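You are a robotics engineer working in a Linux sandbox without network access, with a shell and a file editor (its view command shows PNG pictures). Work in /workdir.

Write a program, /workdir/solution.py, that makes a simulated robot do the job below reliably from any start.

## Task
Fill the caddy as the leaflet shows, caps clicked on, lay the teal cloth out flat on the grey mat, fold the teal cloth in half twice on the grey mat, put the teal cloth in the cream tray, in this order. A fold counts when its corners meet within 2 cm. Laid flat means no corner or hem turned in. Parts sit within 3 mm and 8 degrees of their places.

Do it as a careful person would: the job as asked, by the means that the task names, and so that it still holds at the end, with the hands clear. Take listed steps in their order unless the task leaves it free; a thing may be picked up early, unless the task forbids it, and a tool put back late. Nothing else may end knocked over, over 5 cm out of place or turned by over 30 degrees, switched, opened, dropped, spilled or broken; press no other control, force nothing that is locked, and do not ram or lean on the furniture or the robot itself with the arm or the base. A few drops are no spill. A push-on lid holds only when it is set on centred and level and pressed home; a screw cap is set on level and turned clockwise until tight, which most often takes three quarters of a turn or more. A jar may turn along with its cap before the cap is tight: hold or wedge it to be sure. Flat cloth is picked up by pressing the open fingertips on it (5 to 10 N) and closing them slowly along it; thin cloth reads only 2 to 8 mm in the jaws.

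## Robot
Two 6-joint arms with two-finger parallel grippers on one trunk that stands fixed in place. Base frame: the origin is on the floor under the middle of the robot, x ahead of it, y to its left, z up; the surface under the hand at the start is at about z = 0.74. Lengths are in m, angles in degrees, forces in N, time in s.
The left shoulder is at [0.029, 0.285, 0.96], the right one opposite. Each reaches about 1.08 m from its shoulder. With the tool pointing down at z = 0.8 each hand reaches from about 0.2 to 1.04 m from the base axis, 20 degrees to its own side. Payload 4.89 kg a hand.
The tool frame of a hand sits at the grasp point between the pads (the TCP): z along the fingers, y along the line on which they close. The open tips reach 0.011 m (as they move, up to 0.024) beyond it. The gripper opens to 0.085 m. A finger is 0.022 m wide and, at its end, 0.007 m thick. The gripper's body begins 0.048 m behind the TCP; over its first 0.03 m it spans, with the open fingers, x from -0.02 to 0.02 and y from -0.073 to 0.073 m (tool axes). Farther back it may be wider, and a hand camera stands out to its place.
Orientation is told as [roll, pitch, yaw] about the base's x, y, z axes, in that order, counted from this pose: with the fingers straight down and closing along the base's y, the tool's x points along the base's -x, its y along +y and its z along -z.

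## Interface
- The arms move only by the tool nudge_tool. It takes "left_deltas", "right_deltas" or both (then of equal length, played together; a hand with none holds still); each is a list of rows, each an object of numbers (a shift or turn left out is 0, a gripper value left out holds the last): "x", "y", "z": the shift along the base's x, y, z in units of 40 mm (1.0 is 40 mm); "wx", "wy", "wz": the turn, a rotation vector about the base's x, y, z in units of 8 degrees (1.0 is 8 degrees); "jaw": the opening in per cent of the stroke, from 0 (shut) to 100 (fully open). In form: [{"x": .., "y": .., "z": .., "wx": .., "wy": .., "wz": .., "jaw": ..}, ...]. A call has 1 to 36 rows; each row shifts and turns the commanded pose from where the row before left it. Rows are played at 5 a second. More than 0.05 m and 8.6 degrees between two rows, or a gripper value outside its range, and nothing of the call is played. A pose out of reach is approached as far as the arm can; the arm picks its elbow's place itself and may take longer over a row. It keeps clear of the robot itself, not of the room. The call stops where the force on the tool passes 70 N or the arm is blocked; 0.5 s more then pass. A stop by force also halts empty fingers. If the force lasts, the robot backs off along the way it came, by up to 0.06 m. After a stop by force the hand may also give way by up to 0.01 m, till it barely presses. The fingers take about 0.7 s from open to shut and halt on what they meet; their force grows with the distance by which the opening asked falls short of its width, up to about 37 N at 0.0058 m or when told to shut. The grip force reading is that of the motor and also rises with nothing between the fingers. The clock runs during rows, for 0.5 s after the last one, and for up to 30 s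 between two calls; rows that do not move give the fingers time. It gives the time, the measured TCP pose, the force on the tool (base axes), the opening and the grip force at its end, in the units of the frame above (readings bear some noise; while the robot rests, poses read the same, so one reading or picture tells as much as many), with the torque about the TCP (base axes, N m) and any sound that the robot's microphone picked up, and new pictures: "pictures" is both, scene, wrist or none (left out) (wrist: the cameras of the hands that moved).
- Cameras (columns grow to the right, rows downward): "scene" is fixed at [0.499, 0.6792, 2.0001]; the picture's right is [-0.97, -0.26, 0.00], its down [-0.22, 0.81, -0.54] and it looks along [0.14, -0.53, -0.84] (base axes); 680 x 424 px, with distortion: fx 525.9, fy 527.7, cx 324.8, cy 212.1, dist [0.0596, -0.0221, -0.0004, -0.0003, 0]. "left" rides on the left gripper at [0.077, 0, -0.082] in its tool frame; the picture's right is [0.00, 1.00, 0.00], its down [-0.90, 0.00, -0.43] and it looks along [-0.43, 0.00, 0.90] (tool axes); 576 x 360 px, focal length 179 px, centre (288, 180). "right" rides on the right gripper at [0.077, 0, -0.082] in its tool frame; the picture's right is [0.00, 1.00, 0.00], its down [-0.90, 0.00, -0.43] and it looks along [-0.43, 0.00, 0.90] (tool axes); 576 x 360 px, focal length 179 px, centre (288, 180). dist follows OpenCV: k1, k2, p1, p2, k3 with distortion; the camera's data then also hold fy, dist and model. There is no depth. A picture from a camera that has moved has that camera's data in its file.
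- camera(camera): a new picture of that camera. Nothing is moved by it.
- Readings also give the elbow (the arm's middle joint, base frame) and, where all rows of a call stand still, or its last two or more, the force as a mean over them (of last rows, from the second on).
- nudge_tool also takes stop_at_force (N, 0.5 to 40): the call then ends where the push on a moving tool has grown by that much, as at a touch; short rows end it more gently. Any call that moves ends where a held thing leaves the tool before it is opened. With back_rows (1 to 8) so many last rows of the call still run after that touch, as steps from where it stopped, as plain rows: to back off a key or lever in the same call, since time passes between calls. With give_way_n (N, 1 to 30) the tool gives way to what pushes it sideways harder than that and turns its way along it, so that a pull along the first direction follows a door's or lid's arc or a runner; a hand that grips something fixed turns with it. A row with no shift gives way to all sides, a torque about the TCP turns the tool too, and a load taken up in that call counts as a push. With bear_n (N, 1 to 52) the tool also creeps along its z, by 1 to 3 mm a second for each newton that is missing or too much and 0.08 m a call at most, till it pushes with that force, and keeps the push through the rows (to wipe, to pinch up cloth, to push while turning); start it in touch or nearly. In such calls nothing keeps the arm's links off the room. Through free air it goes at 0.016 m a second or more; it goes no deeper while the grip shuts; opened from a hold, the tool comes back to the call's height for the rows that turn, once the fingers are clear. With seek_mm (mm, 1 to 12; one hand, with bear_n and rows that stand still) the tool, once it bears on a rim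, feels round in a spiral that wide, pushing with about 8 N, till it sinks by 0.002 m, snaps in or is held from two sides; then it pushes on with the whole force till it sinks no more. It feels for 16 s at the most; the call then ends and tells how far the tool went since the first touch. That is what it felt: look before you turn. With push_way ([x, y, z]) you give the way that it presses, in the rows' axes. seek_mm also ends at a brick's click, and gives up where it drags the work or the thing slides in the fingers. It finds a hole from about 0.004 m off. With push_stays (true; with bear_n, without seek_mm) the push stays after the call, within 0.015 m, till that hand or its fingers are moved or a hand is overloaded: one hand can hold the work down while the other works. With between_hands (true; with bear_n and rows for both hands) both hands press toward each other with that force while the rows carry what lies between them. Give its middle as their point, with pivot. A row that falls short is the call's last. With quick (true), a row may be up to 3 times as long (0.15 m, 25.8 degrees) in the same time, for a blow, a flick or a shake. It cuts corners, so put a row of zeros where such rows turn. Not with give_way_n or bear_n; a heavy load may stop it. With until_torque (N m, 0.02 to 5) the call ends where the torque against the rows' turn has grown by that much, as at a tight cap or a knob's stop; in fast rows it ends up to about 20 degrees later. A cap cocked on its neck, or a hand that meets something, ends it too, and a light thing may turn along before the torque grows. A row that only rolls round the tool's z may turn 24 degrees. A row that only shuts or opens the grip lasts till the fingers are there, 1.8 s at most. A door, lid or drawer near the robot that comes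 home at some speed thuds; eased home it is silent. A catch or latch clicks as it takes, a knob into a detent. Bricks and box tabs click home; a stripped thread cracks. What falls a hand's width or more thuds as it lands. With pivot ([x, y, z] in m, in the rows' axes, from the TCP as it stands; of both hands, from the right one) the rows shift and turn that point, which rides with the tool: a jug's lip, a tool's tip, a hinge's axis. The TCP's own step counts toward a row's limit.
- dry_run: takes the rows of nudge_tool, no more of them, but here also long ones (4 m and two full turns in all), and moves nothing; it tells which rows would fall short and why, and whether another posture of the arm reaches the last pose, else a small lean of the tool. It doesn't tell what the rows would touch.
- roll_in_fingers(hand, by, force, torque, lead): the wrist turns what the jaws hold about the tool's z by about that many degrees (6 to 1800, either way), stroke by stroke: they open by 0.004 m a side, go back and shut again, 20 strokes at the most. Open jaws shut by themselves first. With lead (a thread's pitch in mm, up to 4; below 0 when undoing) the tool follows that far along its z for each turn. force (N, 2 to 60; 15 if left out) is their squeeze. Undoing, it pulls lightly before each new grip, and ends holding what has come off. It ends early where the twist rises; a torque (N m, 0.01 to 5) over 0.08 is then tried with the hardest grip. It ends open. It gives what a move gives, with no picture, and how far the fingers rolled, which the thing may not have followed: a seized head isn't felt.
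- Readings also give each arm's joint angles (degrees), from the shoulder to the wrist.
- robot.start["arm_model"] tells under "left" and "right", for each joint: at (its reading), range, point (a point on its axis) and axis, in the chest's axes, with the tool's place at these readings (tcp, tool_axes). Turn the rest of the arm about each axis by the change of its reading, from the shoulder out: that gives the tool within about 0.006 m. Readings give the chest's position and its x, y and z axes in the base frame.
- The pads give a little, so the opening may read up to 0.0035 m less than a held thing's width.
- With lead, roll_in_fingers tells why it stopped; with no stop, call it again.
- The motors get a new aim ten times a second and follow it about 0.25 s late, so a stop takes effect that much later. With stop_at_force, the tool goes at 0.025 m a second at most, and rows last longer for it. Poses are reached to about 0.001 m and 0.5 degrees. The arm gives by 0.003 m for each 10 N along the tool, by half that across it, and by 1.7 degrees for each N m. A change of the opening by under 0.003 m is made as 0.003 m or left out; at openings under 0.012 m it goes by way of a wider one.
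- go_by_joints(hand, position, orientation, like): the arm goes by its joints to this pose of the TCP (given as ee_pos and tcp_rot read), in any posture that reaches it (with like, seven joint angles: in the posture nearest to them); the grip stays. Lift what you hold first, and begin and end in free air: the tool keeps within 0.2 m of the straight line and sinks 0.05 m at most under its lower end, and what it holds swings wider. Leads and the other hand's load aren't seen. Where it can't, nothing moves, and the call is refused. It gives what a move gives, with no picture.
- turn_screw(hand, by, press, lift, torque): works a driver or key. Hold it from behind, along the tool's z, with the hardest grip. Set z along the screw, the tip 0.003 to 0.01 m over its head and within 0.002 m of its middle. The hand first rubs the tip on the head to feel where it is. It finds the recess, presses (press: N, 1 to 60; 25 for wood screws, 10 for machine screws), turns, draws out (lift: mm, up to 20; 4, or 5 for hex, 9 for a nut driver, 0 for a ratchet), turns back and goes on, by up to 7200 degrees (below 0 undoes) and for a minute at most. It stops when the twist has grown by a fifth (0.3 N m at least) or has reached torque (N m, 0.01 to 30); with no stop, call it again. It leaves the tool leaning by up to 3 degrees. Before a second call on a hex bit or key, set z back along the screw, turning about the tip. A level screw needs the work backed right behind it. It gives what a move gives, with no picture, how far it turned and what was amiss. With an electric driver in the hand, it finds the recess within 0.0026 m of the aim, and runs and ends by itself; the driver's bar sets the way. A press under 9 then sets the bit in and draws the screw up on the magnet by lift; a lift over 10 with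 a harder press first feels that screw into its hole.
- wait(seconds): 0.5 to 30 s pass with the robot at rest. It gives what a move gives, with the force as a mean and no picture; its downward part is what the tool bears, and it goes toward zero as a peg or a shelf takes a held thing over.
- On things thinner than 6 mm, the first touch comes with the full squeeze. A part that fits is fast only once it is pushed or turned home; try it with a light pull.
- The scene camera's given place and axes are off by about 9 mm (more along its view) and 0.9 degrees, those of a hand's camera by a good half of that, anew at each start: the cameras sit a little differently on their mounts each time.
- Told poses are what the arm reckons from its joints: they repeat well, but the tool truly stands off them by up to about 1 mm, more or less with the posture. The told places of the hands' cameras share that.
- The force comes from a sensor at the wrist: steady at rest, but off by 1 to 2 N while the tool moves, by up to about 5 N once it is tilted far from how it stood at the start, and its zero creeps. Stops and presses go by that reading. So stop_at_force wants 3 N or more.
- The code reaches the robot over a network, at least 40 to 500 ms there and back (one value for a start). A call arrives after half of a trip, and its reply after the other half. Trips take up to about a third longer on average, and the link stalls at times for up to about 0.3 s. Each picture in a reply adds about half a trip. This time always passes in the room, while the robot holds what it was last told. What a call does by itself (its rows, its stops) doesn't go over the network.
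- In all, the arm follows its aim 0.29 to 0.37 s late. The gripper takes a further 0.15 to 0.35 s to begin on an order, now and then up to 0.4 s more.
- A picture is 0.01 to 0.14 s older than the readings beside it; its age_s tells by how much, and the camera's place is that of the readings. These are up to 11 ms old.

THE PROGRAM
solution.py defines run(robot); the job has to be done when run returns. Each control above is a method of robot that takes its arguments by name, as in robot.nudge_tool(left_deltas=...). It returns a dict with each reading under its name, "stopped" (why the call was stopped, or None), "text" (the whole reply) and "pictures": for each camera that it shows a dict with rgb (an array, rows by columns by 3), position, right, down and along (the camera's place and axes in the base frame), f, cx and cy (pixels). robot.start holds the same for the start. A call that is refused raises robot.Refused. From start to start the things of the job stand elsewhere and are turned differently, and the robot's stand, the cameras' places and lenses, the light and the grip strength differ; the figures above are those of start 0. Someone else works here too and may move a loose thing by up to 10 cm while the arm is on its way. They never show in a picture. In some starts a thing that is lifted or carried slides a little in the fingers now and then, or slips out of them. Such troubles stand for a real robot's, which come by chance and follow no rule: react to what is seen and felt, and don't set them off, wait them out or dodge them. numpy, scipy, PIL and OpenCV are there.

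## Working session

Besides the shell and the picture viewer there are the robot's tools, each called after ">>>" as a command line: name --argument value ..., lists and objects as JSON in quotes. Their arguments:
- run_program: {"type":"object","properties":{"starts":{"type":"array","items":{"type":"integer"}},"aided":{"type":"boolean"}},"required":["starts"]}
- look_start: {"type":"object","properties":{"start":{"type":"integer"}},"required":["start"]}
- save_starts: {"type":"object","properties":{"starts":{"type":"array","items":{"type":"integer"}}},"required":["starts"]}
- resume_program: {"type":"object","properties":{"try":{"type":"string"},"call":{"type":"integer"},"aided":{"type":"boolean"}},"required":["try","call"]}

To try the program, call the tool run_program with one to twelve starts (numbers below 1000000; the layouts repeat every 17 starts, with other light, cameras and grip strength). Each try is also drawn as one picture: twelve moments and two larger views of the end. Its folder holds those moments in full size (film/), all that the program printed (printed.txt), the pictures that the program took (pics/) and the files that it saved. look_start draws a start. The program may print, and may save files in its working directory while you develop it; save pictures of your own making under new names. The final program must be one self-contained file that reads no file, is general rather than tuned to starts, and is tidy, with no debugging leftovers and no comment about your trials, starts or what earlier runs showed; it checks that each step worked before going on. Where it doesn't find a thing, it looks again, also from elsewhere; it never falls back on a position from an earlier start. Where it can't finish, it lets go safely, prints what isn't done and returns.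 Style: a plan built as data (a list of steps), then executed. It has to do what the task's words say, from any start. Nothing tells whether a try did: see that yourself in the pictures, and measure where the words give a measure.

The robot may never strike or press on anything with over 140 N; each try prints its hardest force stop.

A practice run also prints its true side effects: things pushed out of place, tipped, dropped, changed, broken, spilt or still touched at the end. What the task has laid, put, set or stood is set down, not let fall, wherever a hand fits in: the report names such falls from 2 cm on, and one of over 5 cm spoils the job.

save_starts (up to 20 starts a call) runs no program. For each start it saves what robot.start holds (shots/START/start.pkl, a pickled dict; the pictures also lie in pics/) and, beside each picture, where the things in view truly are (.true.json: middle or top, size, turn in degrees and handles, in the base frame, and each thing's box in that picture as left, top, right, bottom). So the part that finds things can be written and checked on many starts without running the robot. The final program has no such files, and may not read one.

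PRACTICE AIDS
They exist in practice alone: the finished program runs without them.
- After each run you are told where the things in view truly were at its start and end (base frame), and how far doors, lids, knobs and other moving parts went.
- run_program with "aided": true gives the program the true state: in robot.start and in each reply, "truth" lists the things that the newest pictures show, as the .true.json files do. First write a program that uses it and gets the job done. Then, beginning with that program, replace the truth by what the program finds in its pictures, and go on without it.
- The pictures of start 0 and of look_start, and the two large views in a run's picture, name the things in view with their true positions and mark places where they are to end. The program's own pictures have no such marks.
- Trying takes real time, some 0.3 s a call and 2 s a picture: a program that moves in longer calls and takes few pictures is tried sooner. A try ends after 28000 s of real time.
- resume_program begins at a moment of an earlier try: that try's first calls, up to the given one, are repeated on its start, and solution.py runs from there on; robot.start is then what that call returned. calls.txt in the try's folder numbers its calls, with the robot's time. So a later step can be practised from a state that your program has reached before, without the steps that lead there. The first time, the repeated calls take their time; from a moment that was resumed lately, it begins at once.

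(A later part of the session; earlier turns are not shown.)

```bash
cd /workdir && cat dev/d_parts.py dev/e_room.py
```

```text
# ---------------------------------------------------------------- finding the caddy and its parts

# A part is round. Its bands run from the top down, in mm: (colour, upper height, radius, lower height, radius).
# grip is the height at which the finger tips take it, and socket the colour of its place in the caddy.
Part = namedtuple("Part", "name socket radius height grip bands")


def part(name, socket, grip, *bands):
    return Part(name, socket, max(max(b[2], b[4]) for b in bands) / 1000, bands[0][1] / 1000, grip / 1000, bands)


def bottle(name, colour, radius, height):
    return part(name, colour, height - 38, ("pale", height, 7, height - 13, 7),
                (colour, height - 13, radius - 3, height - 15.5, radius), (colour, height - 15.5, radius, 36, radius),
                ("pale", 36, radius, 15, radius), (colour, 15, radius, 0, radius))


def cap(colour, radius):
    return part(colour + " cap", colour, 4, (colour, 20, radius, 0, radius))


BOTTLES = {"green": bottle("lens polish bottle", "green", 13, 65), "red": bottle("alcohol bottle", "red", 15, 73),
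           "blue": bottle("screen spray bottle", "blue", 17, 83)}
CAPS = {"green": cap("green", 11), "red": cap("red", 13), "blue": cap("blue", 15)}
TOOLS = [
    part("putty pot", "pale", 22, ("pale", 42, 16, 35, 16), ("pale", 35, 16, 32, 19), ("pale", 32, 19, 0, 19)),
    part("air blower", "orange", 23, (None, 82, 2, 54, 4), ("orange", 54, 11, 40, 21), ("orange", 40, 21, 0, 21)),
    part("swab tube", "yellow", 28, ("pale", 54, 11.5, 47, 11.5), ("yellow", 47, 11.5, 44, 14),
         ("yellow", 44, 14, 37, 14), ("pale", 37, 14, 16, 14), ("yellow", 16, 14, 0, 14)),
    part("lens brush", "purple", 24, (None, 69, 8, 62, 10), (None, 62, 10, 41, 8), ("purple", 41, 9.5, 38.5, 11),
         ("purple", 38.5, 11, 0, 11))]
PARTS = [*BOTTLES.values(), *CAPS.values(), *TOOLS]

# Sockets by colour: the place in the caddy's own axes and the radius of the coloured rim.
SOCKETS = {"pale": (-0.028, -0.079, 0.0225), "purple": (-0.028, -0.027, 0.0145), "orange": (-0.028, 0.027, 0.0245),
           "yellow": (-0.028, 0.081, 0.0175), "green": (0.028, -0.06, 0.0165), "red": (0.028, 0.0, 0.0185),
           "blue": (0.028, 0.06, 0.0205)}
CADDY_HALF = np.array([0.058, 0.108])
RIM_Z, SOCKET_FLOOR_Z = TABLE_Z + 0.02, TABLE_Z + 0.0045


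class Caddy(namedtuple("Caddy", "centre yaw")):
    def socket(self, colour):
        x, y, _ = SOCKETS[colour]
        return self.centre + x * heading(self.yaw) + y * heading(self.yaw + 90)

    def covers(self, xy, margin=0.0):
        local = (xy - self.centre) @ frame(self.yaw)
        return np.all(np.abs(local) < CADDY_HALF + margin, -1)


def overhead(views, grid, colour, z, favour=0):
    """A colour's likeness on the level z, averaged over the views that see each cell; favour is that of near ones."""
    total, count = 0.0, 0.0
    for view in views:
        pixels = grid.pixels(view, z)
        weight = view.sees(pixels) / np.linalg.norm(lifted(grid.xy, z) - view.origin, axis=-1) ** favour
        total, count = total + view.sample(pixels, view.colour(colour)) * weight, count + weight
    return (total / np.maximum(count, 1e-9)).astype(np.float32)


def ring_mean(image, grid, inner, outer):
    reach = int(outer / grid.cell) + 1
    radius = np.hypot(*np.mgrid[-reach:reach + 1, -reach:reach + 1]) * grid.cell
    kernel = ((radius >= inner) & (radius <= outer)).astype(np.float32)
    return cv2.filter2D(image, -1, kernel / kernel.sum(), borderType=cv2.BORDER_CONSTANT)


def find_table(views, mat):
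    """The outline of the table top: the rectangle around the wood that joins the mat."""
    grid = Grid(mat.centre - [0.6, 1.0], mat.centre + [0.6, 1.0], 0.005)
    wood = cv2.morphologyEx((overhead(views, grid, "wood", TABLE_Z) > 0.5).astype(np.uint8), cv2.MORPH_OPEN, disc(2))
    labels, _ = ndimage.label(wood | (np.abs(grid.xy - mat.centre).max(-1) < MAT_SIDE / 2 + 0.02))
    top = (labels == labels[tuple(grid.index(mat.centre).astype(int))]) & (wood > 0)
    local = (grid.xy[top] - mat.centre) @ frame(mat.yaw)
    return Table(mat, *np.percentile(local, [0.2, 99.8], axis=0))


class Table(namedtuple("Table", "mat low high")):
    def covers(self, xy, margin=0.0):
        local = (xy - self.mat.centre) @ frame(self.mat.yaw)
        return np.all((local > self.low - margin) & (local < self.high + margin), -1)


def find_caddy(views, grid):
    """The caddy, roughly: where the rims of all colours stand in their pattern."""
    rims = {}
    for colour, (_, _, radius) in SOCKETS.items():
        image = overhead(views, grid, colour, RIM_Z)
        rims[colour] = (ring_mean(image, grid, radius - 0.003, radius + 0.002)
                        - ring_mean(image, grid, radius + 0.004, radius + 0.008))
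    found = []
    for yaw in np.arange(-180, 180, 3.0):
        origin = Caddy(np.zeros(2), yaw)
        score = sum(ndimage.shift(rim, -np.round(origin.socket(colour) / grid.cell), order=0)
                    for colour, rim in rims.items()) / len(rims)
        found.append((score.max(), yaw, grid.best(score)))
    score, yaw, centre = max(found, key=lambda f: f[0])
    find_caddy.score = score  #DEV
    return Caddy(centre, yaw) if score > 0.13 else None


def fit_caddy(view, caddy):
    """The caddy's exact place from the rims in a close view; None if they aren't about where they were."""
    angles = np.arange(0, 360, 7.5)
    spokes = np.column_stack([np.cos(np.radians(angles)), np.sin(np.radians(angles))])
    bright = view.rgb.max(2)
    values = np.r_[caddy.centre, caddy.yaw]
    for reach, tolerance in ((0.007, 0.0015), (0.003, 0.0005), (0.0025, 0.0003)):
        now, steps, marks = Caddy(values[:2], values[2]), np.linspace(-reach, reach, 29), {}
        for colour, (_, _, radius) in SOCKETS.items():
            def pixels(offset):
                points = now.socket(colour) + spokes[:, None] * (radius + steps + offset)[:, None]
                return view.project(lifted(points, RIM_Z))
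            middle = pixels(0)
            ridge = view.sample(middle, bright) - np.maximum(*(view.sample(pixels(o), bright) for o in (-0.003, 0.003)))
            ridge = ridge * (view.sample(middle, view.colour(colour)) > 0.3) * view.sees(middle)
            weight = np.clip(ridge - 0.5 * ridge.max(1, keepdims=True), 0, None) + 1e-9
            points = now.socket(colour) + spokes * (radius + weight @ steps / weight.sum(1))[:, None]
            marks[colour] = points[ridge.max(1) > 15]

        def misfit(v):
            return np.concatenate([np.linalg.norm(points - Caddy(v[:2], v[2]).socket(colour), axis=1) - SOCKETS[colour][2]
                                   for colour, points in marks.items()])

        if sum(map(len, marks.values())) < 40:
            return None
        fit = least_squares(misfit, values, loss="cauchy", f_scale=tolerance, x_scale=[0.001, 0.001, 1])
        values = fit.x
    fit_caddy.fit = fit; fit_caddy.marks = marks  #DEV
    return Caddy(values[:2], values[2]) if np.sum(np.abs(fit.fun) < 0.0007) >= 45 else None


def draw_part(view, thing, foot):
    """How the part would look standing there: the picture's window, its colours in it, and the rim around it."""
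    box = np.array(np.meshgrid([-1, 1], [-1, 1], [0, 1])).reshape(3, -1).T
    corners = view.project(foot + box * [thing.radius + 0.007, thing.radius + 0.007, thing.height])
    low, high = np.floor(corners.min(0)).astype(int), np.ceil(corners.max(0)).astype(int)
    if np.any(high - low > 260):
        return None
    fine = (np.stack(np.meshgrid(np.arange(2 * (high[0] - low[0])), np.arange(2 * (high[1] - low[1]))), -1) - 0.5) / 2
    rays = view.rays(low + fine)
    slope = (rays[..., :2] / np.minimum(rays[..., 2:], -1e-3)).astype(np.float32)
    free, nearest, layers = np.ones(fine.shape[:2], bool), np.inf, {}
    for colour, top, top_radius, bottom, bottom_radius in thing.bands:
        gap = np.inf
        for share in np.linspace(0, 1, int(top - bottom) // 2 + 2):
            z = foot[2] + (top + share * (bottom - top)) / 1000
            offset = slope * np.float32(z - view.origin[2]) + (view.origin[:2] - foot[:2]).astype(np.float32)
            gap = np.minimum(gap, np.hypot(offset[..., 0], offset[..., 1])
                             - np.float32(top_radius + share * (bottom_radius - top_radius)) / 1000)
        if colour:
            layers[colour] = layers.get(colour, False) | (free & (gap < 0))
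        free, nearest = free & (gap >= 0), np.minimum(nearest, gap)

    def shrink(mask):
        return cv2.resize(mask.astype(np.float32), tuple(high - low), interpolation=cv2.INTER_AREA)

    return low, {colour: shrink(mask) for colour, mask in layers.items()}, shrink(nearest < 0.005)


def match_part(view, thing, foot, reach):
    """Shifts the part's drawing by up to reach pixels to where it fits best: the new foot and the fit, 0 to 1."""
    drawn = draw_part(view, thing, foot)
    if drawn is None:
        return foot, None
    low, layers, near = drawn
    window = np.stack(np.meshgrid(np.arange(-reach, near.shape[1] + reach), np.arange(-reach, near.shape[0] + reach)), -1)
    seen = view.sample(window + low, view.clear)
    body = sum(layers.values())
    if body.sum() < 12 or cv2.matchTemplate(seen, body, cv2.TM_CCORR)[reach, reach] < 0.6 * body.sum():
        return foot, None
    score, weights = 0.0, 0.0
    for colour, layer in layers.items():
        image = view.sample(window + low, view.colour(colour)) * seen
        region = near if colour != "pale" or len(layers) == 1 else body
        weight = np.sqrt(layer.sum()) * (0.7 if colour == "pale" else 1.0)
        both = cv2.matchTemplate(image, layer, cv2.TM_CCORR)
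        either = cv2.matchTemplate(image, region, cv2.TM_CCORR) + cv2.matchTemplate(seen, layer, cv2.TM_CCORR)
        score, weights = score + weight * 2 * both / (either + 1), weights + weight
    score = score / weights
    if list(layers) == ["pale"]:
        outline = cv2.morphologyEx(body, cv2.MORPH_GRADIENT, disc(1))
        edges = view.sample(window + low, view.colour("edge"))
        score = score * (0.3 + 0.7 * cv2.matchTemplate(edges, outline, cv2.TM_CCORR) / outline.sum())
    row, column = np.unravel_index(np.argmax(score), score.shape)
    shift = np.array([column, row], float) - reach
    for axis, line, k in ((0, score[row], column), (1, score[:, column], row)):
        if 0 < k < 2 * reach:
            shift[axis] += 0.5 * (line[k - 1] - line[k + 1]) / min(line[k - 1] - 2 * line[k] + line[k + 1], -1e-9)
    level = foot + 0.7 * thing.height * UP
    return at(view.on_plane(view.project(level) + shift, level[2]), foot[2]), float(score.max())


def fit_part(view, thing, foot, reach=8):
    for pixels in (reach, 2, 1):
        foot, quality = match_part(view, thing, foot, pixels)
        if quality is None:
            return foot, 0.0
    return foot, quality


def find_part(views, grid, thing, allowed):
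    """The place, among the allowed cells, that looks most like the part standing on the table, and how much so."""
    coloured = [band for band in thing.bands if band[0]]
    score = 0.0
    for colour in dict.fromkeys(band[0] for band in coloured):
        _, top, _, _, radius = next(band for band in coloured if band[0] == colour)
        image = overhead(views, grid, colour, TABLE_Z + top / 1000)
        score = score + (ring_mean(image, grid, 0, radius / 1000)
                         - 0.7 * ring_mean(image, grid, radius / 1000 + 0.004, radius / 1000 + 0.01))
    score, found = score * allowed, []
    for _ in range(4):
        xy = grid.best(score)
        score[np.linalg.norm(grid.xy - xy, axis=-1) < 0.015] = 0
        fits = [fit for fit in (match_part(view, thing, at(xy, TABLE_Z), 3) for view in views) if fit[1] is not None]
        if fits:
            quality = np.array([q for _, q in fits])
            found.append((quality.sum() / (len(fits) + 0.15), np.median([foot[:2] for foot, _ in fits], 0)))
    return max(found, key=lambda f: f[0])[::-1] if found else (None, 0.0)


# ---------------------------------------------------------------- the workplace

TRAVEL_Z = 0.93


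class Workplace:
    """The robot and what it knows of the table."""

    def __init__(self, robot):
        self.rig = Rig(robot)
        self.mat = self.table = self.caddy = self.tray = None
        self.standing = {}
        self.placed = {}

    def spot(self, ahead, left):
        """A point of the table, counted from the middle of the mat."""
        return self.mat.centre + frame(self.mat.yaw) @ [ahead, left]

    def grid(self, cell):
        corners = np.array([self.spot(x, y) for x in (self.table.low[0], self.table.high[0])
                            for y in (self.table.low[1], self.table.high[1])])
        return Grid(corners.min(0), corners.max(0), cell)

    def hover(self, hand, xy, z, yaw=0.0, gap=STROKE, lean=(0.0, 0.0)):
        return Pose(at(xy, z), self.rig.leaning(hand, at(xy, z), down(yaw, lean)), gap)

    def travel(self, hand, pose, height=TRAVEL_Z):
        """The way to a pose over everything that stands on the table."""
        here, goal = self.rig.position(hand), pose.position
        if dist(here[:2], goal[:2]) < 0.01:
            return [pose]
        way = []
        if here[2] < height - 0.01:
            way.append(Pose(at(here, height), self.rig.leaning(hand, at(here, height), self.rig.axes(hand))))
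        if goal[2] < height - 0.01:
            way.append(Pose(at(goal, height), self.rig.leaning(hand, at(goal, height), pose.axes), pose.gap))
        return way + [pose]

    def fly(self, height=TRAVEL_Z, still=0, **poses):
        for _ in range(3):
            paths = {hand: self.travel(hand, pose, height) for hand, pose in poses.items()}
            if self.rig.move(still=still, **paths) or not self.rig.felt_leave():
                return

    def look_from(self, hand, pose, height=TRAVEL_Z):
        self.fly(height, 1, **{hand: pose})
        return self.rig.look(hand)

    def parked(self, hand, gap=STROKE):
        return self.hover(hand, self.spot(-0.17, 0.38 * SIDE[hand]), 1.0, gap=gap)


def get_bearings(place):
    """Finds the mat and the table, and learns on the mat's edges how the hand cameras sit."""
    rig = place.rig
    views = [rig.view(name, picture) for name, picture in rig.robot.start["pictures"].items()]
    for ahead in (0.45, 0.6, 0.7):
        place.mat = find_mat(views)
        if place.mat:
            break
        rig.move(still=1, **{hand: place.hover(hand, (ahead, 0.25 * SIDE[hand]), 1.1) for hand in HANDS})
        views = [rig.look(name) for name in rig.cameras]
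    if not place.mat:
        raise Failed("the grey mat is not to be seen")

    views, mats = {hand: [] for hand in HANDS}, {}
    for shift in (0.0, 0.03, -0.04):
        for ahead, out, z, yaw, lean in ((-0.04, 0.17, 1.0, 0, 0), (-0.04, 0.17, 0.94, 75, 0), (0.0, 0.17, 0.89, 0, -20),
                                         (-0.04, 0.17, 0.94, -75, 0), (-0.1, 0.3, 0.98, 0, -10)):
            rig.move(still=2, **{hand: place.hover(hand, place.spot(ahead + shift, out * SIDE[hand]), z, yaw * SIDE[hand],
                                                   lean=(lean, 0)) for hand in HANDS})
            for hand in HANDS:
                views[hand].append(rig.look(hand))
        mats = {hand: calibrate(rig.cameras[hand], views[hand], place.mat) for hand in HANDS}
        if all(mats.values()):
            place.mat = Square(*np.array([np.mean(values, 0) for values in zip(*mats.values())], object))
            place.table = find_table(views["left"] + views["right"], place.mat)
            note(place.mat, place.table[1:], [rig.cameras[h].mount for h in HANDS])  #DEV
            return
    raise Failed("the hand cameras can't be lined up on the mat")
```

```bash
cd /workdir && cat dev/f_caddy.py
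```

```text
# ---------------------------------------------------------------- filling the caddy

WORKER = "right"
CAMERA_BEHIND = 0.077
JAW_ROOM = 0.016
SQUEEZE = 0.012
CAP_OVERLAP = 0.0105
LOOK_Z = 0.885
CARRY_HEIGHT = 0.025
TRIES = 7
# Rounds of places to look from: ahead and left of the middle of the mat, and height.
VANTAGES = (((-0.09, -0.2, 0.96), (-0.09, -0.37, 0.96), (-0.09, -0.53, 0.96), (0.04, -0.42, 0.97)),
            ((0.02, -0.2, 0.95), (-0.1, -0.05, 0.95), (-0.14, -0.29, 0.92), (-0.14, -0.46, 0.92), (0.03, -0.56, 0.95)),
            ((0.0, -0.33, 0.92), (0.05, -0.08, 0.96), (-0.06, 0.08, 0.98)))


def survey(place, wanted=None, rounds=1, gap=STROKE):
    """Notes where the caddy and the loose parts stand; looks from more places till it has seen the wanted one."""
    grid, views = place.grid(0.002), []
    grid = Grid(grid.low, (grid.xy[-1, -1, 0], place.spot(0, 0.2)[1]), grid.cell)
    before_leaflet = (grid.xy - place.mat.centre) @ heading(place.mat.yaw) < 0.17
    for number, spots in enumerate(VANTAGES, 1):
        views += [place.look_from(WORKER, place.hover(WORKER, place.spot(x, y), z, gap=gap)) for x, y, z in spots]
        if number < rounds:
            continue
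        place.caddy = place.caddy or find_caddy(views, grid)
        if place.caddy is None:
            continue
        allowed, place.standing = place.table.covers(grid.xy) & ~place.caddy.covers(grid.xy), {}
        for thing in PARTS:
            if thing not in place.placed:
                xy, quality = find_part(views, grid, thing, allowed & before_leaflet)
                if quality < 0.45 and number == len(VANTAGES):
                    xy, quality = find_part(views, grid, thing, allowed)
                    quality -= 0.25
                note('survey', thing.name, xy, round(quality, 2), off(thing, xy))  #DEV
                if quality >= 0.45:
                    place.standing[thing] = xy
        if wanted is None or wanted in place.standing:
            return
    raise Failed(f"the {wanted.name if place.caddy and wanted else 'caddy'} is not to be seen")


def pitched(yaw, pitch):
    return down(yaw, pitch * heading(yaw))


def look_down_on(place, xy, yaw=0.0, gap=STROKE, z=LOOK_Z):
    """A picture with the camera right over the point, or as near to that as the arm reaches."""
    for offset in (CAMERA_BEHIND, 0.05, 0.02):
        pose = Pose(at(xy + offset * heading(yaw), z), down(yaw), gap)
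        if place.rig.reaches(WORKER, pose.position, pose.axes):
            return place.look_from(WORKER, pose, z)
    return place.look_from(WORKER, place.hover(WORKER, xy, z, yaw, gap), z)


def measure_caddy(place, gap=STROKE, z=LOOK_Z):
    """Takes the caddy's exact place from a close view, and gives that view."""
    for tried in range(4):
        if place.caddy is None:
            survey(place, None, min(1 + tried // 2, len(VANTAGES)), gap)
        view = look_down_on(place, place.caddy.centre - [0.02 + 0.01 * tried, 0.0], gap=gap, z=z)
        place.caddy = fit_caddy(view, place.caddy)
        if place.caddy:
            return view
    raise Failed("the caddy's sockets can't be made out")


def obstacles(place, but):
    """What stands on the table, as upright cylinders: place, radius and height."""
    feet = [(thing, xy, 0.0) for thing, xy in place.standing.items() if thing != but]
    feet += [(thing, place.caddy.socket(thing.socket), z - TABLE_Z) for thing, z in place.placed.items()]
    cylinders = [(xy, max(upper, lower) / 1000, raised + top / 1000)
                 for thing, xy, raised in feet for _, top, upper, _, lower in thing.bands]
    return cylinders + [(place.caddy.socket(colour), rim + 0.003, RIM_Z - TABLE_Z) for colour, (_, _, rim) in SOCKETS.items()]


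def hand_boxes(thing, half_gap, pitch):
    """Fingers, links, body and camera of a hand at a part, as level boxes: the height of the underside over the
    part's foot, how far the middle lies behind the part, and half the size."""
    sin, cos = np.sin(np.radians(pitch)), np.cos(np.radians(pitch))
    shapes = ((-0.004, 0.0, (0.012, half_gap + 0.014)), (0.034, 0.0, (0.02, half_gap + 0.032)),
              (0.07, 0.0, (0.03, 0.073)), (0.086, CAMERA_BEHIND, (0.025, 0.035)))
    return [(thing.grip + up * cos - (back + size[0] - 0.012) * sin, up * sin + back * cos, size) for up, back, size in shapes]


def clearance(xy, yaw, behind, size, spot, radius):
    outside = np.abs((spot - xy) @ frame(yaw) + [behind, 0.0]) - size
    return np.linalg.norm(np.maximum(outside, 0), axis=-1) + np.minimum(outside.max(-1), 0) - radius


def grasp_yaw(place, thing, xy, pitch):
    """The turn of the hand that keeps it farthest from the part's neighbours."""
    boxes, others = hand_boxes(thing, thing.radius + JAW_ROOM / 2, pitch), obstacles(place, thing)

    def room(yaw):
        return min([0.015] + [clearance(xy, yaw, behind, size, spot, radius) for underside, behind, size in boxes
                              for spot, radius, top in others if top > underside]) - 2e-5 * abs(yaw)

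    return max(np.arange(-90, 91, 7.5), key=room)


class Hold:
    """A part in the hand: where its foot is in the tool's axes, and where it was taken from."""

    def __init__(self, rig, thing, pitch, foot):
        self.rig, self.thing, self.pitch, self.origin, self.yaw = rig, thing, pitch, foot[:2], rig.yaw(WORKER)
        self.offset = rig.axes(WORKER).T @ (foot - rig.position(WORKER))

    def foot(self):
        return self.rig.position(WORKER) + self.rig.axes(WORKER) @ self.offset

    def pose(self, xy, z, yaw):
        """The hand's pose that has the part upright with its foot there."""
        axes = pitched(yaw, self.pitch)
        return Pose(at(xy, z) - axes @ self.offset, axes)

    def firm(self):
        return 0.0015 - SQUEEZE < self.rig.gap(WORKER) - 2 * self.thing.radius < 0.003

    def sag(self, view):
        """How far the part has slid down in the fingers; the hold takes a clear slide into account."""
        slides = np.arange(0, self.thing.height - self.thing.grip, 0.002)
        fits = [match_part(view, self.thing, self.foot() - slide * UP, 2)[1] or 0.0 for slide in slides]
        note('sag', np.round(fits, 2)[:14], inhand(self.rig, self.thing))  #DEV
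        slide = slides[np.argmax(fits)] if max(fits) > fits[0] + 0.06 else 0.0
        self.offset = self.offset - self.rig.axes(WORKER).T @ (slide * UP)
        return slide


def low_way(place, hold, goal, yaw):
    """Poses that take a held part to the goal round its neighbours rather than over them, so that it can't fall far."""
    thing, start, first_yaw = hold.thing, hold.foot()[:2], place.rig.yaw(WORKER)
    grid = Grid(np.minimum(start, goal) - 0.12, np.maximum(start, goal) + [0.03, 0.12], 0.01)
    sag = min(CARRY_HEIGHT, 0.6 * (thing.height - thing.grip))
    boxes = [(0.01 - sag, 0.0, (0.9 * thing.radius,) * 2)] + hand_boxes(thing, thing.radius, hold.pitch)
    height = np.full(grid.xy.shape[:2], CARRY_HEIGHT)
    for spot, radius, top in obstacles(place, thing):
        for underside, behind, size in boxes:
            for angle in np.linspace(first_yaw, yaw, 1 + int(abs(yaw - first_yaw) / 12 + 0.8)):
                near = clearance(grid.xy, angle, behind, size, spot, radius) < 0.012
                height[near] = np.maximum(height[near], top + 0.01 - underside)
    toll = 1 + 100 * (height - CARRY_HEIGHT) + 30 * ~place.table.covers(grid.xy, -0.04)
    cells, links = np.arange(height.size).reshape(height.shape), []
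    for here, there in ((cells[1:], cells[:-1]), (cells[:, 1:], cells[:, :-1]),
                        (cells[1:, 1:], cells[:-1, :-1]), (cells[1:, :-1], cells[:-1, 1:])):
        length = dist(*grid.xy.reshape(-1, 2)[[here[0, 0], there[0, 0]]])
        links.append([length * (toll.flat[here.ravel()] + toll.flat[there.ravel()]), here.ravel(), there.ravel()])
    costs, heres, theres = (np.concatenate(column) for column in zip(*links))
    first, last = (cells[tuple(np.round(grid.index(xy)).astype(int))] for xy in (start, goal))
    onward = dijkstra(sparse.coo_matrix((costs, (heres, theres)), (height.size,) * 2), False, last, True)[1]
    way = [first]
    while way[-1] != last:
        way.append(onward[way[-1]])
    points = [start, *grid.xy.reshape(-1, 2)[way[1:-1]], goal]
    heights = ndimage.grey_closing(height.flat[[first, *way[1:-1], last]], 7, mode="nearest")
    poses, yaws = [], np.linspace(first_yaw, yaw, len(points))
    for k in range(1, len(points)):
        level = TABLE_Z + max(heights[k - 1], heights[k])
        if k == 1 or level != last_level:
            poses.append(hold.pose(points[k - 1], level, yaws[k - 1]))
        poses.append(hold.pose(points[k], level, yaws[k]))
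        last_level = level
    note('way', len(points), np.round(heights * 1000).astype(int)[::2])  #DEV
    return poses


def locate(place, thing, pitch):
    """The foot of a loose part, from a close view, and the yaw at which to take it."""
    top_hides_colour = thing.bands[0][0] is None and thing.bands[0][4] > 5
    for rounds in (1, 1, 2, 2, 3):
        if thing not in place.standing:
            survey(place, thing, rounds)
        xy = place.standing[thing]
        yaw = grasp_yaw(place, thing, xy, pitch)
        view = look_down_on(place, xy - 0.07 * top_hides_colour * heading(yaw), yaw, 2 * thing.radius + JAW_ROOM)
        foot, quality = fit_part(view, thing, at(xy, TABLE_Z), 14)
        note('pick', thing.name, yaw, foot, round(quality, 2), off(thing, foot))  #DEV
        if quality > 0.62:
            place.standing[thing] = foot[:2]
            return foot, grasp_yaw(place, thing, foot[:2], pitch)
        del place.standing[thing]
    raise Failed(f"the {thing.name} doesn't stand where it can be taken")


def lower(place, position, short):
    """Lowers the hand toward a point till it is held up, and on past a mere brush. Gives the height that is left."""
    rig = place.rig
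    for _ in range(4):
        before = rig.position(WORKER)[2]
        rig.go(WORKER, Pose(position), step=0.004, stop_at_force=5)
        left = rig.position(WORKER)[2] - position[2]
        if left < short or before - rig.position(WORKER)[2] < 0.001:
            break
    return left


def let_go(place, thing):
    rig = place.rig
    rig.set_gap(**{WORKER: 2 * thing.radius + 0.009})
    here = rig.position(WORKER)
    rig.shift(0.015, **{WORKER: Pose(here + (thing.height - thing.grip + 0.01) * UP)})
    rig.shift(**{WORKER: Pose(at(here, max(LOOK_Z, rig.position(WORKER)[2])))})


def stand_down(place, hold):
    """Sets the part down on the table where it is."""
    xy = hold.foot()[:2]
    lower(place, hold.pose(xy, TABLE_Z - 0.01, place.rig.yaw(WORKER)).position, 0.014)
    place.standing[hold.thing] = xy


def pick_up(place, thing, pitch):
    """Takes the part and lifts it off the table. Gives the hold, or None if the hand is empty."""
    rig = place.rig
    foot, yaw = locate(place, thing, pitch)
    axes, slant = pitched(yaw, pitch), np.radians(pitch)
    tips = foot + at(0.006 * np.tan(slant) * heading(yaw), thing.grip + 0.011 * np.sin(slant))
    grasp = tips - tip_reach(2 * thing.radius) * axes[:, 2]
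    rig.go(WORKER, Pose(at(grasp, LOOK_Z), axes), Pose(grasp + (thing.height - thing.grip + 0.012) * UP), still=1)
    seen, quality = fit_part(rig.look(WORKER), thing, foot, 6)
    note('hover', (seen - foot) * 1000, round(quality, 2))  #DEV
    if quality < 0.5 or dist(seen, foot) > 0.005 or lower(place, grasp, 0.002) > 0.002:
        rig.go(WORKER, Pose(at(rig.position(WORKER), LOOK_Z)))
        return None
    rig.go(WORKER, Pose(grasp, axes), still=1)
    hold = Hold(rig, thing, pitch, foot)
    rig.set_gap(**{WORKER: 2 * thing.radius - SQUEEZE})
    if hold.firm() and rig.go(WORKER, Pose(grasp + CARRY_HEIGHT * UP), step=0.01, still=1) and hold.firm():
        if hold.sag(rig.look(WORKER)) == 0:
            del place.standing[thing]
            return hold
        stand_down(place, hold)
    let_go(place, thing)
    return None


def pitch_for(place, thing):
    """How far the fingers must point forward for the arm to reach the part's place in the caddy."""
    xy = place.caddy.socket(thing.socket)
    for pitch in range(0, 45, 5):
        if place.rig.reaches(WORKER, at(xy + [0.004, 0], LOOK_Z + 0.01), pitched(place.caddy.yaw, pitch)):
            break
    return pitch


def bear(place, hold, xy, yaw):
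    """Carries the part to over this point; False if it fell on the way."""
    place.rig.go(WORKER, *low_way(place, hold, xy, yaw), step=0.0145, still=1)
    if not hold.firm():
        note('SLIP', hold.foot())  #DEV
        place.standing[hold.thing] = hold.foot()[:2]
    return hold.firm()


def put_back(place, hold):
    if bear(place, hold, hold.origin, hold.yaw):
        stand_down(place, hold)


def bring_over(place, hold, beside, z):
    """Brings the part's foot just over the height z at its socket, or that far beside the socket's middle.
    Gives that point; None if the part fell."""
    rig, socket = place.rig, hold.thing.socket
    for _ in range(3):
        if not bear(place, hold, place.caddy.socket(socket) + beside, place.caddy.yaw):
            return None
        view = rig.look(WORKER)
        hold.sag(view)
        caddy = fit_caddy(view, place.caddy)
        note('over', caddy and (caddy.socket(socket) - place.caddy.socket(socket)) * 1000, int(np.sum(np.abs(fit_caddy.fit.fun) < 0.0007)))  #DEV
        if caddy and dist(caddy.socket(socket), place.caddy.socket(socket)) < 0.003:
            break
        before = place.caddy.centre
        measure_caddy(place, None, LOOK_Z + hold.thing.grip)
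        if dist(before, place.caddy.centre) < 0.003:
            rig.go(WORKER, Pose(at(hold.pose(place.caddy.socket(socket), z, 0.0).position, rig.position(WORKER)[2])))
            break
    xy = place.caddy.socket(socket) + beside
    for clear in (0.01, 0.006):
        rig.go(WORKER, hold.pose(xy, z + clear, place.caddy.yaw), step=0.015, still=1)
    return xy if hold.firm() else None


def feel_in(place, hold, xy, z):
    """Lowers the part till its foot is at the height z, feeling for the way in if it catches. False if it finds none."""
    rig, home = place.rig, hold.pose(xy, z, place.caddy.yaw).position
    if lower(place, home - 0.006 * UP, 0.009) > 0.011:
        note('SNAG', (rig.position(WORKER) - home) * 1000)  #DEV
        rig.play({WORKER: [{}] * 3}, bear_n=8, seek_mm=4, push_way=DOWNWARD)
    note('seat', (rig.position(WORKER) - home) * 1000)  #DEV
    return rig.position(WORKER)[2] < home[2] + 0.007


def sits(place, view, thing, z):
    """Whether the view shows the part in its socket, with its foot at this height."""
    xy = place.caddy.socket(thing.socket)
    foot, quality = fit_part(view, thing, at(xy, z), 4)
    note('sits', thing.name, (foot[:2] - xy) * 1000, round(quality, 2), true_of(thing))  #DEV
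    return quality > 0.55 and dist(foot[:2], xy) < 0.005


def set_in_socket(place, thing):
    for _ in range(TRIES):
        hold = pick_up(place, thing, pitch_for(place, thing))
        if hold is None:
            continue
        xy = bring_over(place, hold, 0.0, RIM_Z)
        if xy is not None and not feel_in(place, hold, xy, SOCKET_FLOOR_Z):
            put_back(place, hold)
        let_go(place, thing)
        if sits(place, measure_caddy(place), thing, SOCKET_FLOOR_Z):
            place.standing.pop(thing, None)
            place.placed[thing] = SOCKET_FLOOR_Z
            return
    raise Failed(f"the {thing.name} can't be put in")


def press_home(place, snaps):
    """Pushes down harder and harder till a cap has snapped on since this count of snaps."""
    rig = place.rig
    for force in (18, 26, 36):
        rig.play({WORKER: [{}] * 8}, bear_n=force, push_way=DOWNWARD)
        note('press', force, rig.snaps - snaps)  #DEV
        if rig.snaps > snaps:
            break
    rig.go(WORKER, Pose(rig.position(WORKER) + 0.002 * UP), step=0.003)


def put_cap_on(place, colour):
    rig, thing, host = place.rig, CAPS[colour], BOTTLES[colour]
    seat, snaps = SOCKET_FLOOR_Z + host.height - CAP_OVERLAP, place.rig.snaps
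    for _ in range(TRIES):
        view = look_down_on(place, place.caddy.socket(colour))
        neck, quality = fit_part(view, host, at(place.caddy.socket(colour), SOCKET_FLOOR_Z), 4)
        beside = neck[:2] - place.caddy.socket(colour)
        note('neck', beside * 1000, round(quality, 2), off(host, neck))  #DEV
        if quality < 0.55 or np.linalg.norm(beside) > 0.003:
            measure_caddy(place)
            continue
        hold = pick_up(place, thing, pitch_for(place, host))
        if hold is None:
            continue
        xy = bring_over(place, hold, beside, seat + CAP_OVERLAP)
        if xy is not None:
            if feel_in(place, hold, xy, seat):
                press_home(place, snaps)
            if rig.snaps == snaps and hold.firm():
                put_back(place, hold)
        let_go(place, thing)
        if sits(place, measure_caddy(place), thing, seat):
            if rig.snaps == snaps:
                top = tips_over(place, WORKER, place.caddy.socket(colour), seat + thing.height - MAT_Z, down())
                place.fly(LOOK_Z, **{WORKER: Pose(top.position + 0.012 * UP, top.axes, 0.0)})
                lower(place, top.position - 0.005 * UP, 0.01)
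                press_home(place, snaps)
                let_go(place, thing)
            if rig.snaps > snaps:
                place.standing.pop(thing, None)
                place.placed[thing] = seat
                return
    raise Failed(f"the {thing.name} can't be clicked on")
```

```bash
cd /workdir && cat dev/g_cloth.py dev/h_handle.py
```

```text
# ---------------------------------------------------------------- seeing the cloth

CLOTH_SIDE = 0.295
CLOTH_Z = MAT_Z + 0.001
Tip = namedtuple("Tip", "xy inward angle hems")


class Outline:
    """The cloth's silhouette on the table, as a closed line of evenly spaced points."""
    STEP = 0.002

    def __init__(self, grid, mask):
        self.grid, self.mask = grid, mask
        self.area = mask.sum() * grid.cell ** 2
        self.centre = grid.xy[mask].mean(0)
        line = max(cv2.findContours(mask.astype(np.uint8), cv2.RETR_EXTERNAL, cv2.CHAIN_APPROX_NONE)[0], key=len)
        line = ndimage.gaussian_filter1d(grid.low + line[:, 0, ::-1] * grid.cell, 1.0, axis=0, mode="wrap")
        if cv2.contourArea(line.astype(np.float32), oriented=True) < 0:
            line = line[::-1]
        way = np.r_[0, np.cumsum(np.linalg.norm(np.diff(line, axis=0), axis=1))]
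        self.points = np.column_stack([np.interp(np.arange(0, way[-1], self.STEP), way, line[:, k]) for k in (0, 1)])

    def along(self, index, length):
        return self.points[(index + int(round(length / self.STEP))) % len(self.points)]

    def tip(self, index, length=0.03):
        xy = self.points[index]
        hems = [unit(self.along(index, s * length) - self.along(index, s * 0.004)) for s in (1, -1)]
        angle = (bearing(hems[1]) - bearing(hems[0])) % 360
        return Tip(xy, heading(bearing(hems[0]) + angle / 2), angle, hems)

    def end(self, way, slack=0.02):
        """The sharpest point among those that lie farthest this way."""
        reach = self.points @ way
        near = np.flatnonzero(reach > reach.max() - slack)
        return self.tip(min(near, key=lambda k: self.tip(k, 0.016).angle - 1500 * reach[k]))

    def corners(self):
        """The points at which the outline turns by about a right angle."""
        angles = np.array([self.tip(k, 0.024).angle for k in range(len(self.points))])
        sharpest = angles == ndimage.minimum_filter1d(angles, 25, mode="wrap")
        return [self.tip(k, 0.05) for k in np.flatnonzero(sharpest & (angles < 125))]

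    def depth(self, xy):
        """How far these points lie inside the outline; below zero, outside."""
        xy = np.atleast_2d(xy)
        away = np.linalg.norm(xy[:, None] - self.points, axis=-1).min(1)
        return np.where(self.grid.read(self.mask, xy) > 0.5, away, -away)

    def edge(self, start, way):
        """Where a ray from inside leaves the cloth."""
        ray = start + np.arange(0, 0.3, 0.0002)[:, None] * way
        return ray[np.argmax(self.grid.read(self.mask, ray) < 0.5)]

    def yaw(self, about=0.0):
        return about + wrap(cv2.minAreaRect((self.points * 1000).astype(np.float32))[2] - about, 90)


class Quad:
    """Four straight hems fitted to an outline. Its own axes u (ahead) and v (left) run from -1 to 1."""
    SIGNS = ((1, 1), (-1, 1), (-1, -1), (1, -1))

    def __init__(self, outline, about=0.0):
        axes = frame(outline.yaw(about))
        ends = [np.argmax(outline.points @ (axes @ signs)) for signs in self.SIGNS]
        lines = []
        for first, last in zip(ends, np.roll(ends, -1)):
            hem = np.roll(outline.points, -first, 0)[:max((last - first) % len(outline.points), 8)]
            hem = hem[len(hem) // 8:len(hem) - len(hem) // 8]
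            line = cv2.fitLine((hem * 1000).astype(np.float32), cv2.DIST_HUBER, 1.5, 0.01, 0.01).ravel().astype(float)
            lines.append((across(line[:2]), across(line[:2]) @ line[2:] / 1000))
        self.corners = np.array([np.linalg.lstsq([a[0], b[0]], [a[1], b[1]], rcond=None)[0]
                                 for a, b in zip(lines[-1:] + lines, lines)])
        self.centre = self.corners.mean(0)
        self.length = (dist(self.point(1, 1), self.point(-1, 1)) + dist(self.point(1, -1), self.point(-1, -1))) / 2
        self.width = (dist(self.point(1, 1), self.point(1, -1)) + dist(self.point(-1, 1), self.point(-1, -1))) / 2
        self.sides = np.linalg.norm(self.corners - np.roll(self.corners, -1, 0), axis=1)
        self.yaw = bearing(self.point(1, 0) - self.point(-1, 0))
        self.skew = abs(wrap(bearing(self.point(0, 1) - self.point(0, -1)) - self.yaw - 90))
        border = np.vstack([np.linspace(a, b, 40)[7:-7] for a, b in zip(self.corners, np.roll(self.corners, -1, 0))])
        self.ragged = np.abs(outline.depth(border)).max()
        self.lacks = -outline.depth(self.corners)

    def point(self, u, v):
        return sum((1 + u * su) * (1 + v * sv) / 4 * corner for (su, sv), corner in zip(self.SIGNS, self.corners))


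def see_cloth(views, grid):
    """The outline of the largest teal patch, or None."""
    mask = (overhead(views, grid, "teal", CLOTH_Z, 12) > 0.5).astype(np.uint8)
    mask = cv2.morphologyEx(cv2.morphologyEx(mask, cv2.MORPH_OPEN, disc(1.5)), cv2.MORPH_CLOSE, disc(0.003 / grid.cell))
    labels, _ = ndimage.label(mask)
    mask = labels == 1 + np.argmax(np.bincount(labels.ravel(), minlength=2)[1:])
    if mask.sum() * grid.cell ** 2 < 0.001:
        return None
    hidden = ~np.any([view.sees(grid.pixels(view, CLOTH_Z)) for view in views], 0)
    hull = cv2.fillConvexPoly(np.zeros(mask.shape, np.uint8), cv2.convexHull(cv2.findNonZero(mask.astype(np.uint8))), 1)
    outline = Outline(grid, ndimage.binary_fill_holes(mask | (hull & cv2.dilate(hidden.astype(np.uint8), disc(3)) > 0)))
    outline.views = views  #DEV
    return outline


def around(xy, reach=0.3):
    return Grid(xy - reach, xy + reach, 0.001)


def show(name, outline, marks=(), middle=None, reach=0.23):  #DEV
    middle = outline.centre if middle is None else middle  #DEV
    grid = Grid(middle - reach, middle + reach, reach / 200)  #DEV
    total, count = 0, 0  #DEV
    for view in outline.views:  #DEV
        pixels = grid.pixels(view, CLOTH_Z); w = view.sees(pixels)[..., None] + 1e-6 * view.sample(pixels, np.ones_like(view.clear))[..., None]; w = w / np.linalg.norm(lifted(grid.xy, CLOTH_Z) - view.origin, axis=-1)[..., None] ** 12  #DEV
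        total, count = total + view.sample(pixels) * w, count + w  #DEV
    image = np.clip(total / (count + 1e-9), 0, 255).astype(np.uint8)[:400, :400][::-1, ::-1, ::-1].copy()  #DEV
    dot = lambda xy: tuple(399 - int(v) for v in np.round(grid.index(xy))[::-1])  #DEV
    for p in outline.points[::3]: cv2.circle(image, dot(p), 0, (0, 255, 255))  #DEV
    for p in marks: cv2.circle(image, dot(p), 3, (0, 0, 255), -1)  #DEV
    t = getattr(globals().get('SPY'), 'truth', {}).get('teal cloth')  #DEV
    for k, p in enumerate(t['own_corners'] if t else []):  #DEV
        cv2.circle(image, dot(p[:2]), 4, (255, 0, 255), 1); cv2.putText(image, str(k), dot(np.array(p[:2]) + [0, .008]), 0, .4, (255, 0, 255))  #DEV
    if t:  #DEV
        c = np.array(t['own_corners']); d = [int(1000 * dist(c[i], c[j])) for i, j in ((0, 1), (1, 2), (2, 3), (3, 0), (0, 2), (1, 3))]  #DEV
        cv2.putText(image, f"{t['lies_open']} {d}", (2, 394), 0, .5, (255, 255, 0), 1)  #DEV
        note('TRUE', name, round(outline.area, 4), t['lies_open'], d, np.round((c[:, 2] - MAT_Z) * 1000).astype(int), t['top_z'])  #DEV
    keep(name, image)  #DEV


# ---------------------------------------------------------------- handling the cloth

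PINCH_FORCE = 8
EMPTY_GAP = 0.0001
LOW_TRAVEL_Z = 0.86


class Lost(Exception):
    """The cloth isn't in the fingers, or doesn't lie as it should."""


def closing_along(way, about=0.0):
    """The yaw nearest to the given one at which the fingers close along this direction."""
    return about + wrap(bearing(way) - 90 - about, 180)


def tips_over(place, hand, xy, height, axes, gap=0.0):
    """The pose with the lowest edge of the finger tips so high over this point of the mat."""
    def tcp(tool):
        return at(xy, MAT_Z + height) - tip_reach(gap) * tool[:, 2] + 0.011 * abs(tool[2, 0]) * UP

    leant = axes
    for _ in range(2):
        leant = place.rig.leaning(hand, [tcp(leant), tcp(leant) + 0.03 * UP], axes, level=height < 0.05)
    return Pose(tcp(leant), leant)


def tips_of(rig, hand):
    """Where the finger tips are; their height counts from the mat."""
    return rig.position(hand) + tip_reach(rig.gap(hand)) * rig.axes(hand)[:, 2] - MAT_Z * UP


def rise(place, hands, height, step=0.02, still=0):
    rig = place.rig
    rig.shift(step, still, **{hand: Pose(rig.position(hand) + height * UP) for hand in hands})


def press_on(place, grips, gap, force, clear=0.006, **options):
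    """Sets the open finger tips of one or both hands on the cloth. A grip is a point and the tool's axes."""
    rig = place.rig
    low = {hand: tips_over(place, hand, xy, clear, axes, gap) for hand, (xy, axes) in grips.items()}
    place.fly(LOW_TRAVEL_Z, **{hand: Pose(pose.position + 0.03 * UP, pose.axes, gap) for hand, pose in low.items()})
    if any(dist(rig.position(hand), pose.position) > 0.04 for hand, pose in low.items()):
        raise Lost("the hand doesn't get to the cloth")
    rig.shift(0.015, 1, **low)
    rig.play({hand: [{}] * 5 for hand in grips}, bear_n=force, push_way=DOWNWARD, **options)


def narrowing(gap):
    """Openings by which to close slowly. The last step is long, since the jaws pass over short ones near the end."""
    return [*np.linspace(gap, 0.013, 2 + int(max(gap - 0.02, 0) / 0.006))[1:], 0.0]


def lift_grip(place, hands):
    """Lifts shut fingers off the mat. Gives the hands that hold cloth."""
    rig = place.rig
    rig.shift(0.008, 2, **{hand: Pose(rig.position(hand) + 0.016 * UP, gap=0.0) for hand in hands})
    note('gaps', {h: (rig.gap(h), rig.reply[h + '_grasp_force']) for h in hands})  #DEV
    return [hand for hand in hands if rig.gap(hand) > EMPTY_GAP]


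def pinch(place, grips, gap, clear=0.006, force=PINCH_FORCE):
    """Gathers the cloth under the finger tips and lifts it a little. Gives the hands that hold it."""
    rig = place.rig
    press_on(place, grips, gap, force, clear)
    for _ in range(4):
        rows = [{"jaw": float(100 * g / STROKE)} for g in narrowing(max(0.013, *map(rig.gap, grips)))] + [{}] * 2
        if rig.play({hand: rows for hand in grips}, bear_n=force, push_way=DOWNWARD):
            break
    return lift_grip(place, grips)


def scoop(place, edges, axes, travel, force=PINCH_FORCE):
    """Takes all layers at edges of the cloth, each a point and the way out: the outer finger slides in along the mat
    and pushes them up against the inner one, which stays where it is. Gives the hands that hold cloth."""
    rig, gap = place.rig, travel + 0.004

    def pose(hand, opening):
        (xy, out), tool = edges[hand], axes[hand]
        closing = tool[:, 1] * np.sign(tool[:2, 1] @ out)
        pad = at(xy + (opening - travel) * out, MAT_Z + 0.007 * abs(tool[2, 1]) + 0.011 * abs(tool[2, 0]))
        return Pose(pad - closing * opening / 2 - tip_reach(opening) * tool[:, 2], tool, opening)

    def raised(hand, opening, height):
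        return pose(hand, opening)._replace(position=pose(hand, opening).position + height * UP)

    place.fly(LOW_TRAVEL_Z, **{hand: raised(hand, gap, 0.035) for hand in edges})
    rig.shift(0.015, 2, **{hand: raised(hand, gap, 0.006) for hand in edges})
    if any(dist(rig.position(hand), raised(hand, gap, 0.006).position) > 0.006 for hand in edges):
        raise Lost("the hand doesn't get to the cloth")
    rig.play({hand: [{}] * 5 for hand in edges}, bear_n=force, push_way=DOWNWARD)
    heights = {hand: rig.position(hand)[2] - pose(hand, gap).position[2] for hand in edges}
    note('press', heights)  #DEV
    openings = np.repeat(narrowing(gap), 1)
    rig.move(still=3, options=dict(bear_n=force, push_way=DOWNWARD),
             **{hand: [raised(hand, opening, heights[hand]) for opening in openings] for hand in edges})
    return lift_grip(place, edges)


def carry(place, *stations, step=ROW_SHIFT, still=0):
    """Takes hands that hold the cloth through stations, each a pose per hand, and makes sure that they still do."""
    rig = place.rig
    for poses in stations:
        rig.shift(step, still, **poses)
        if any(rig.gap(hand) < EMPTY_GAP for hand in poses):
            raise Lost("the cloth slipped from the fingers")
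        if any(dist(rig.position(hand), pose.position) > 0.02 for hand, pose in poses.items()):
            raise Lost("the hand is held up")


def sweep(place, stations, step=ROW_SHIFT, still=0):
    """Like carry, but without a halt at the stations."""
    rig = place.rig
    if not rig.move(step, still, **{hand: [poses[hand] for poses in stations] for hand in stations[0]}):
        carry(place, stations[-1], step=step, still=still)
    if any(rig.gap(hand) < EMPTY_GAP for hand in stations[0]):
        raise Lost("the cloth slipped from the fingers")


def release(place, *hands, gap=0.035):
    rig = place.rig
    rig.set_gap(**{hand: gap for hand in hands})
    rig.shift(0.02, **{hand: Pose(rig.position(hand) - 0.05 * rig.axes(hand)[:, 2]) for hand in hands})


def abreast(place, middle, angle, width, height, axes):
    """Both hands side by side, facing this way, with their finger tips so far apart."""
    return {hand: tips_over(place, hand, middle + SIDE[hand] * width / 2 * heading(angle + 90), height, axes[hand])
            for hand in HANDS}


def aside(place, hand):
    return place.hover(hand, place.spot(-0.12, 0.33 * SIDE[hand]), 0.95)


def look_at_cloth(place, hand, xy, z=0.93):
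    outline = see_cloth([place.look_from(hand, place.hover(hand, xy + [0.04, 0.0], z), z)], around(xy))
    if outline is None:
        raise Lost("the cloth isn't where it was laid")
    return outline


def overview(place):
    """The cloth's outline, seen by both hands from over the mat, or else from over the rest of the table."""
    rig, views = place.rig, []
    for ahead, out, z in ((-0.06, 0.11, 1.0), (0.04, 0.3, 1.05), (-0.12, 0.42, 1.05)):
        place.fly(still=2, **{hand: place.hover(hand, place.spot(ahead, out * SIDE[hand]), z) for hand in HANDS})
        views += [rig.look(hand) for hand in HANDS]
        outline = see_cloth(views, place.grid(0.003))
        if outline:
            return see_cloth(views, around(outline.centre))
    raise Failed("the teal cloth is not to be seen on the table")


def on_mat(place, points, margin=0.0):
    return bool(np.all(np.abs((points - place.mat.centre) @ frame(place.mat.yaw)) < MAT_SIDE / 2 + margin))
```

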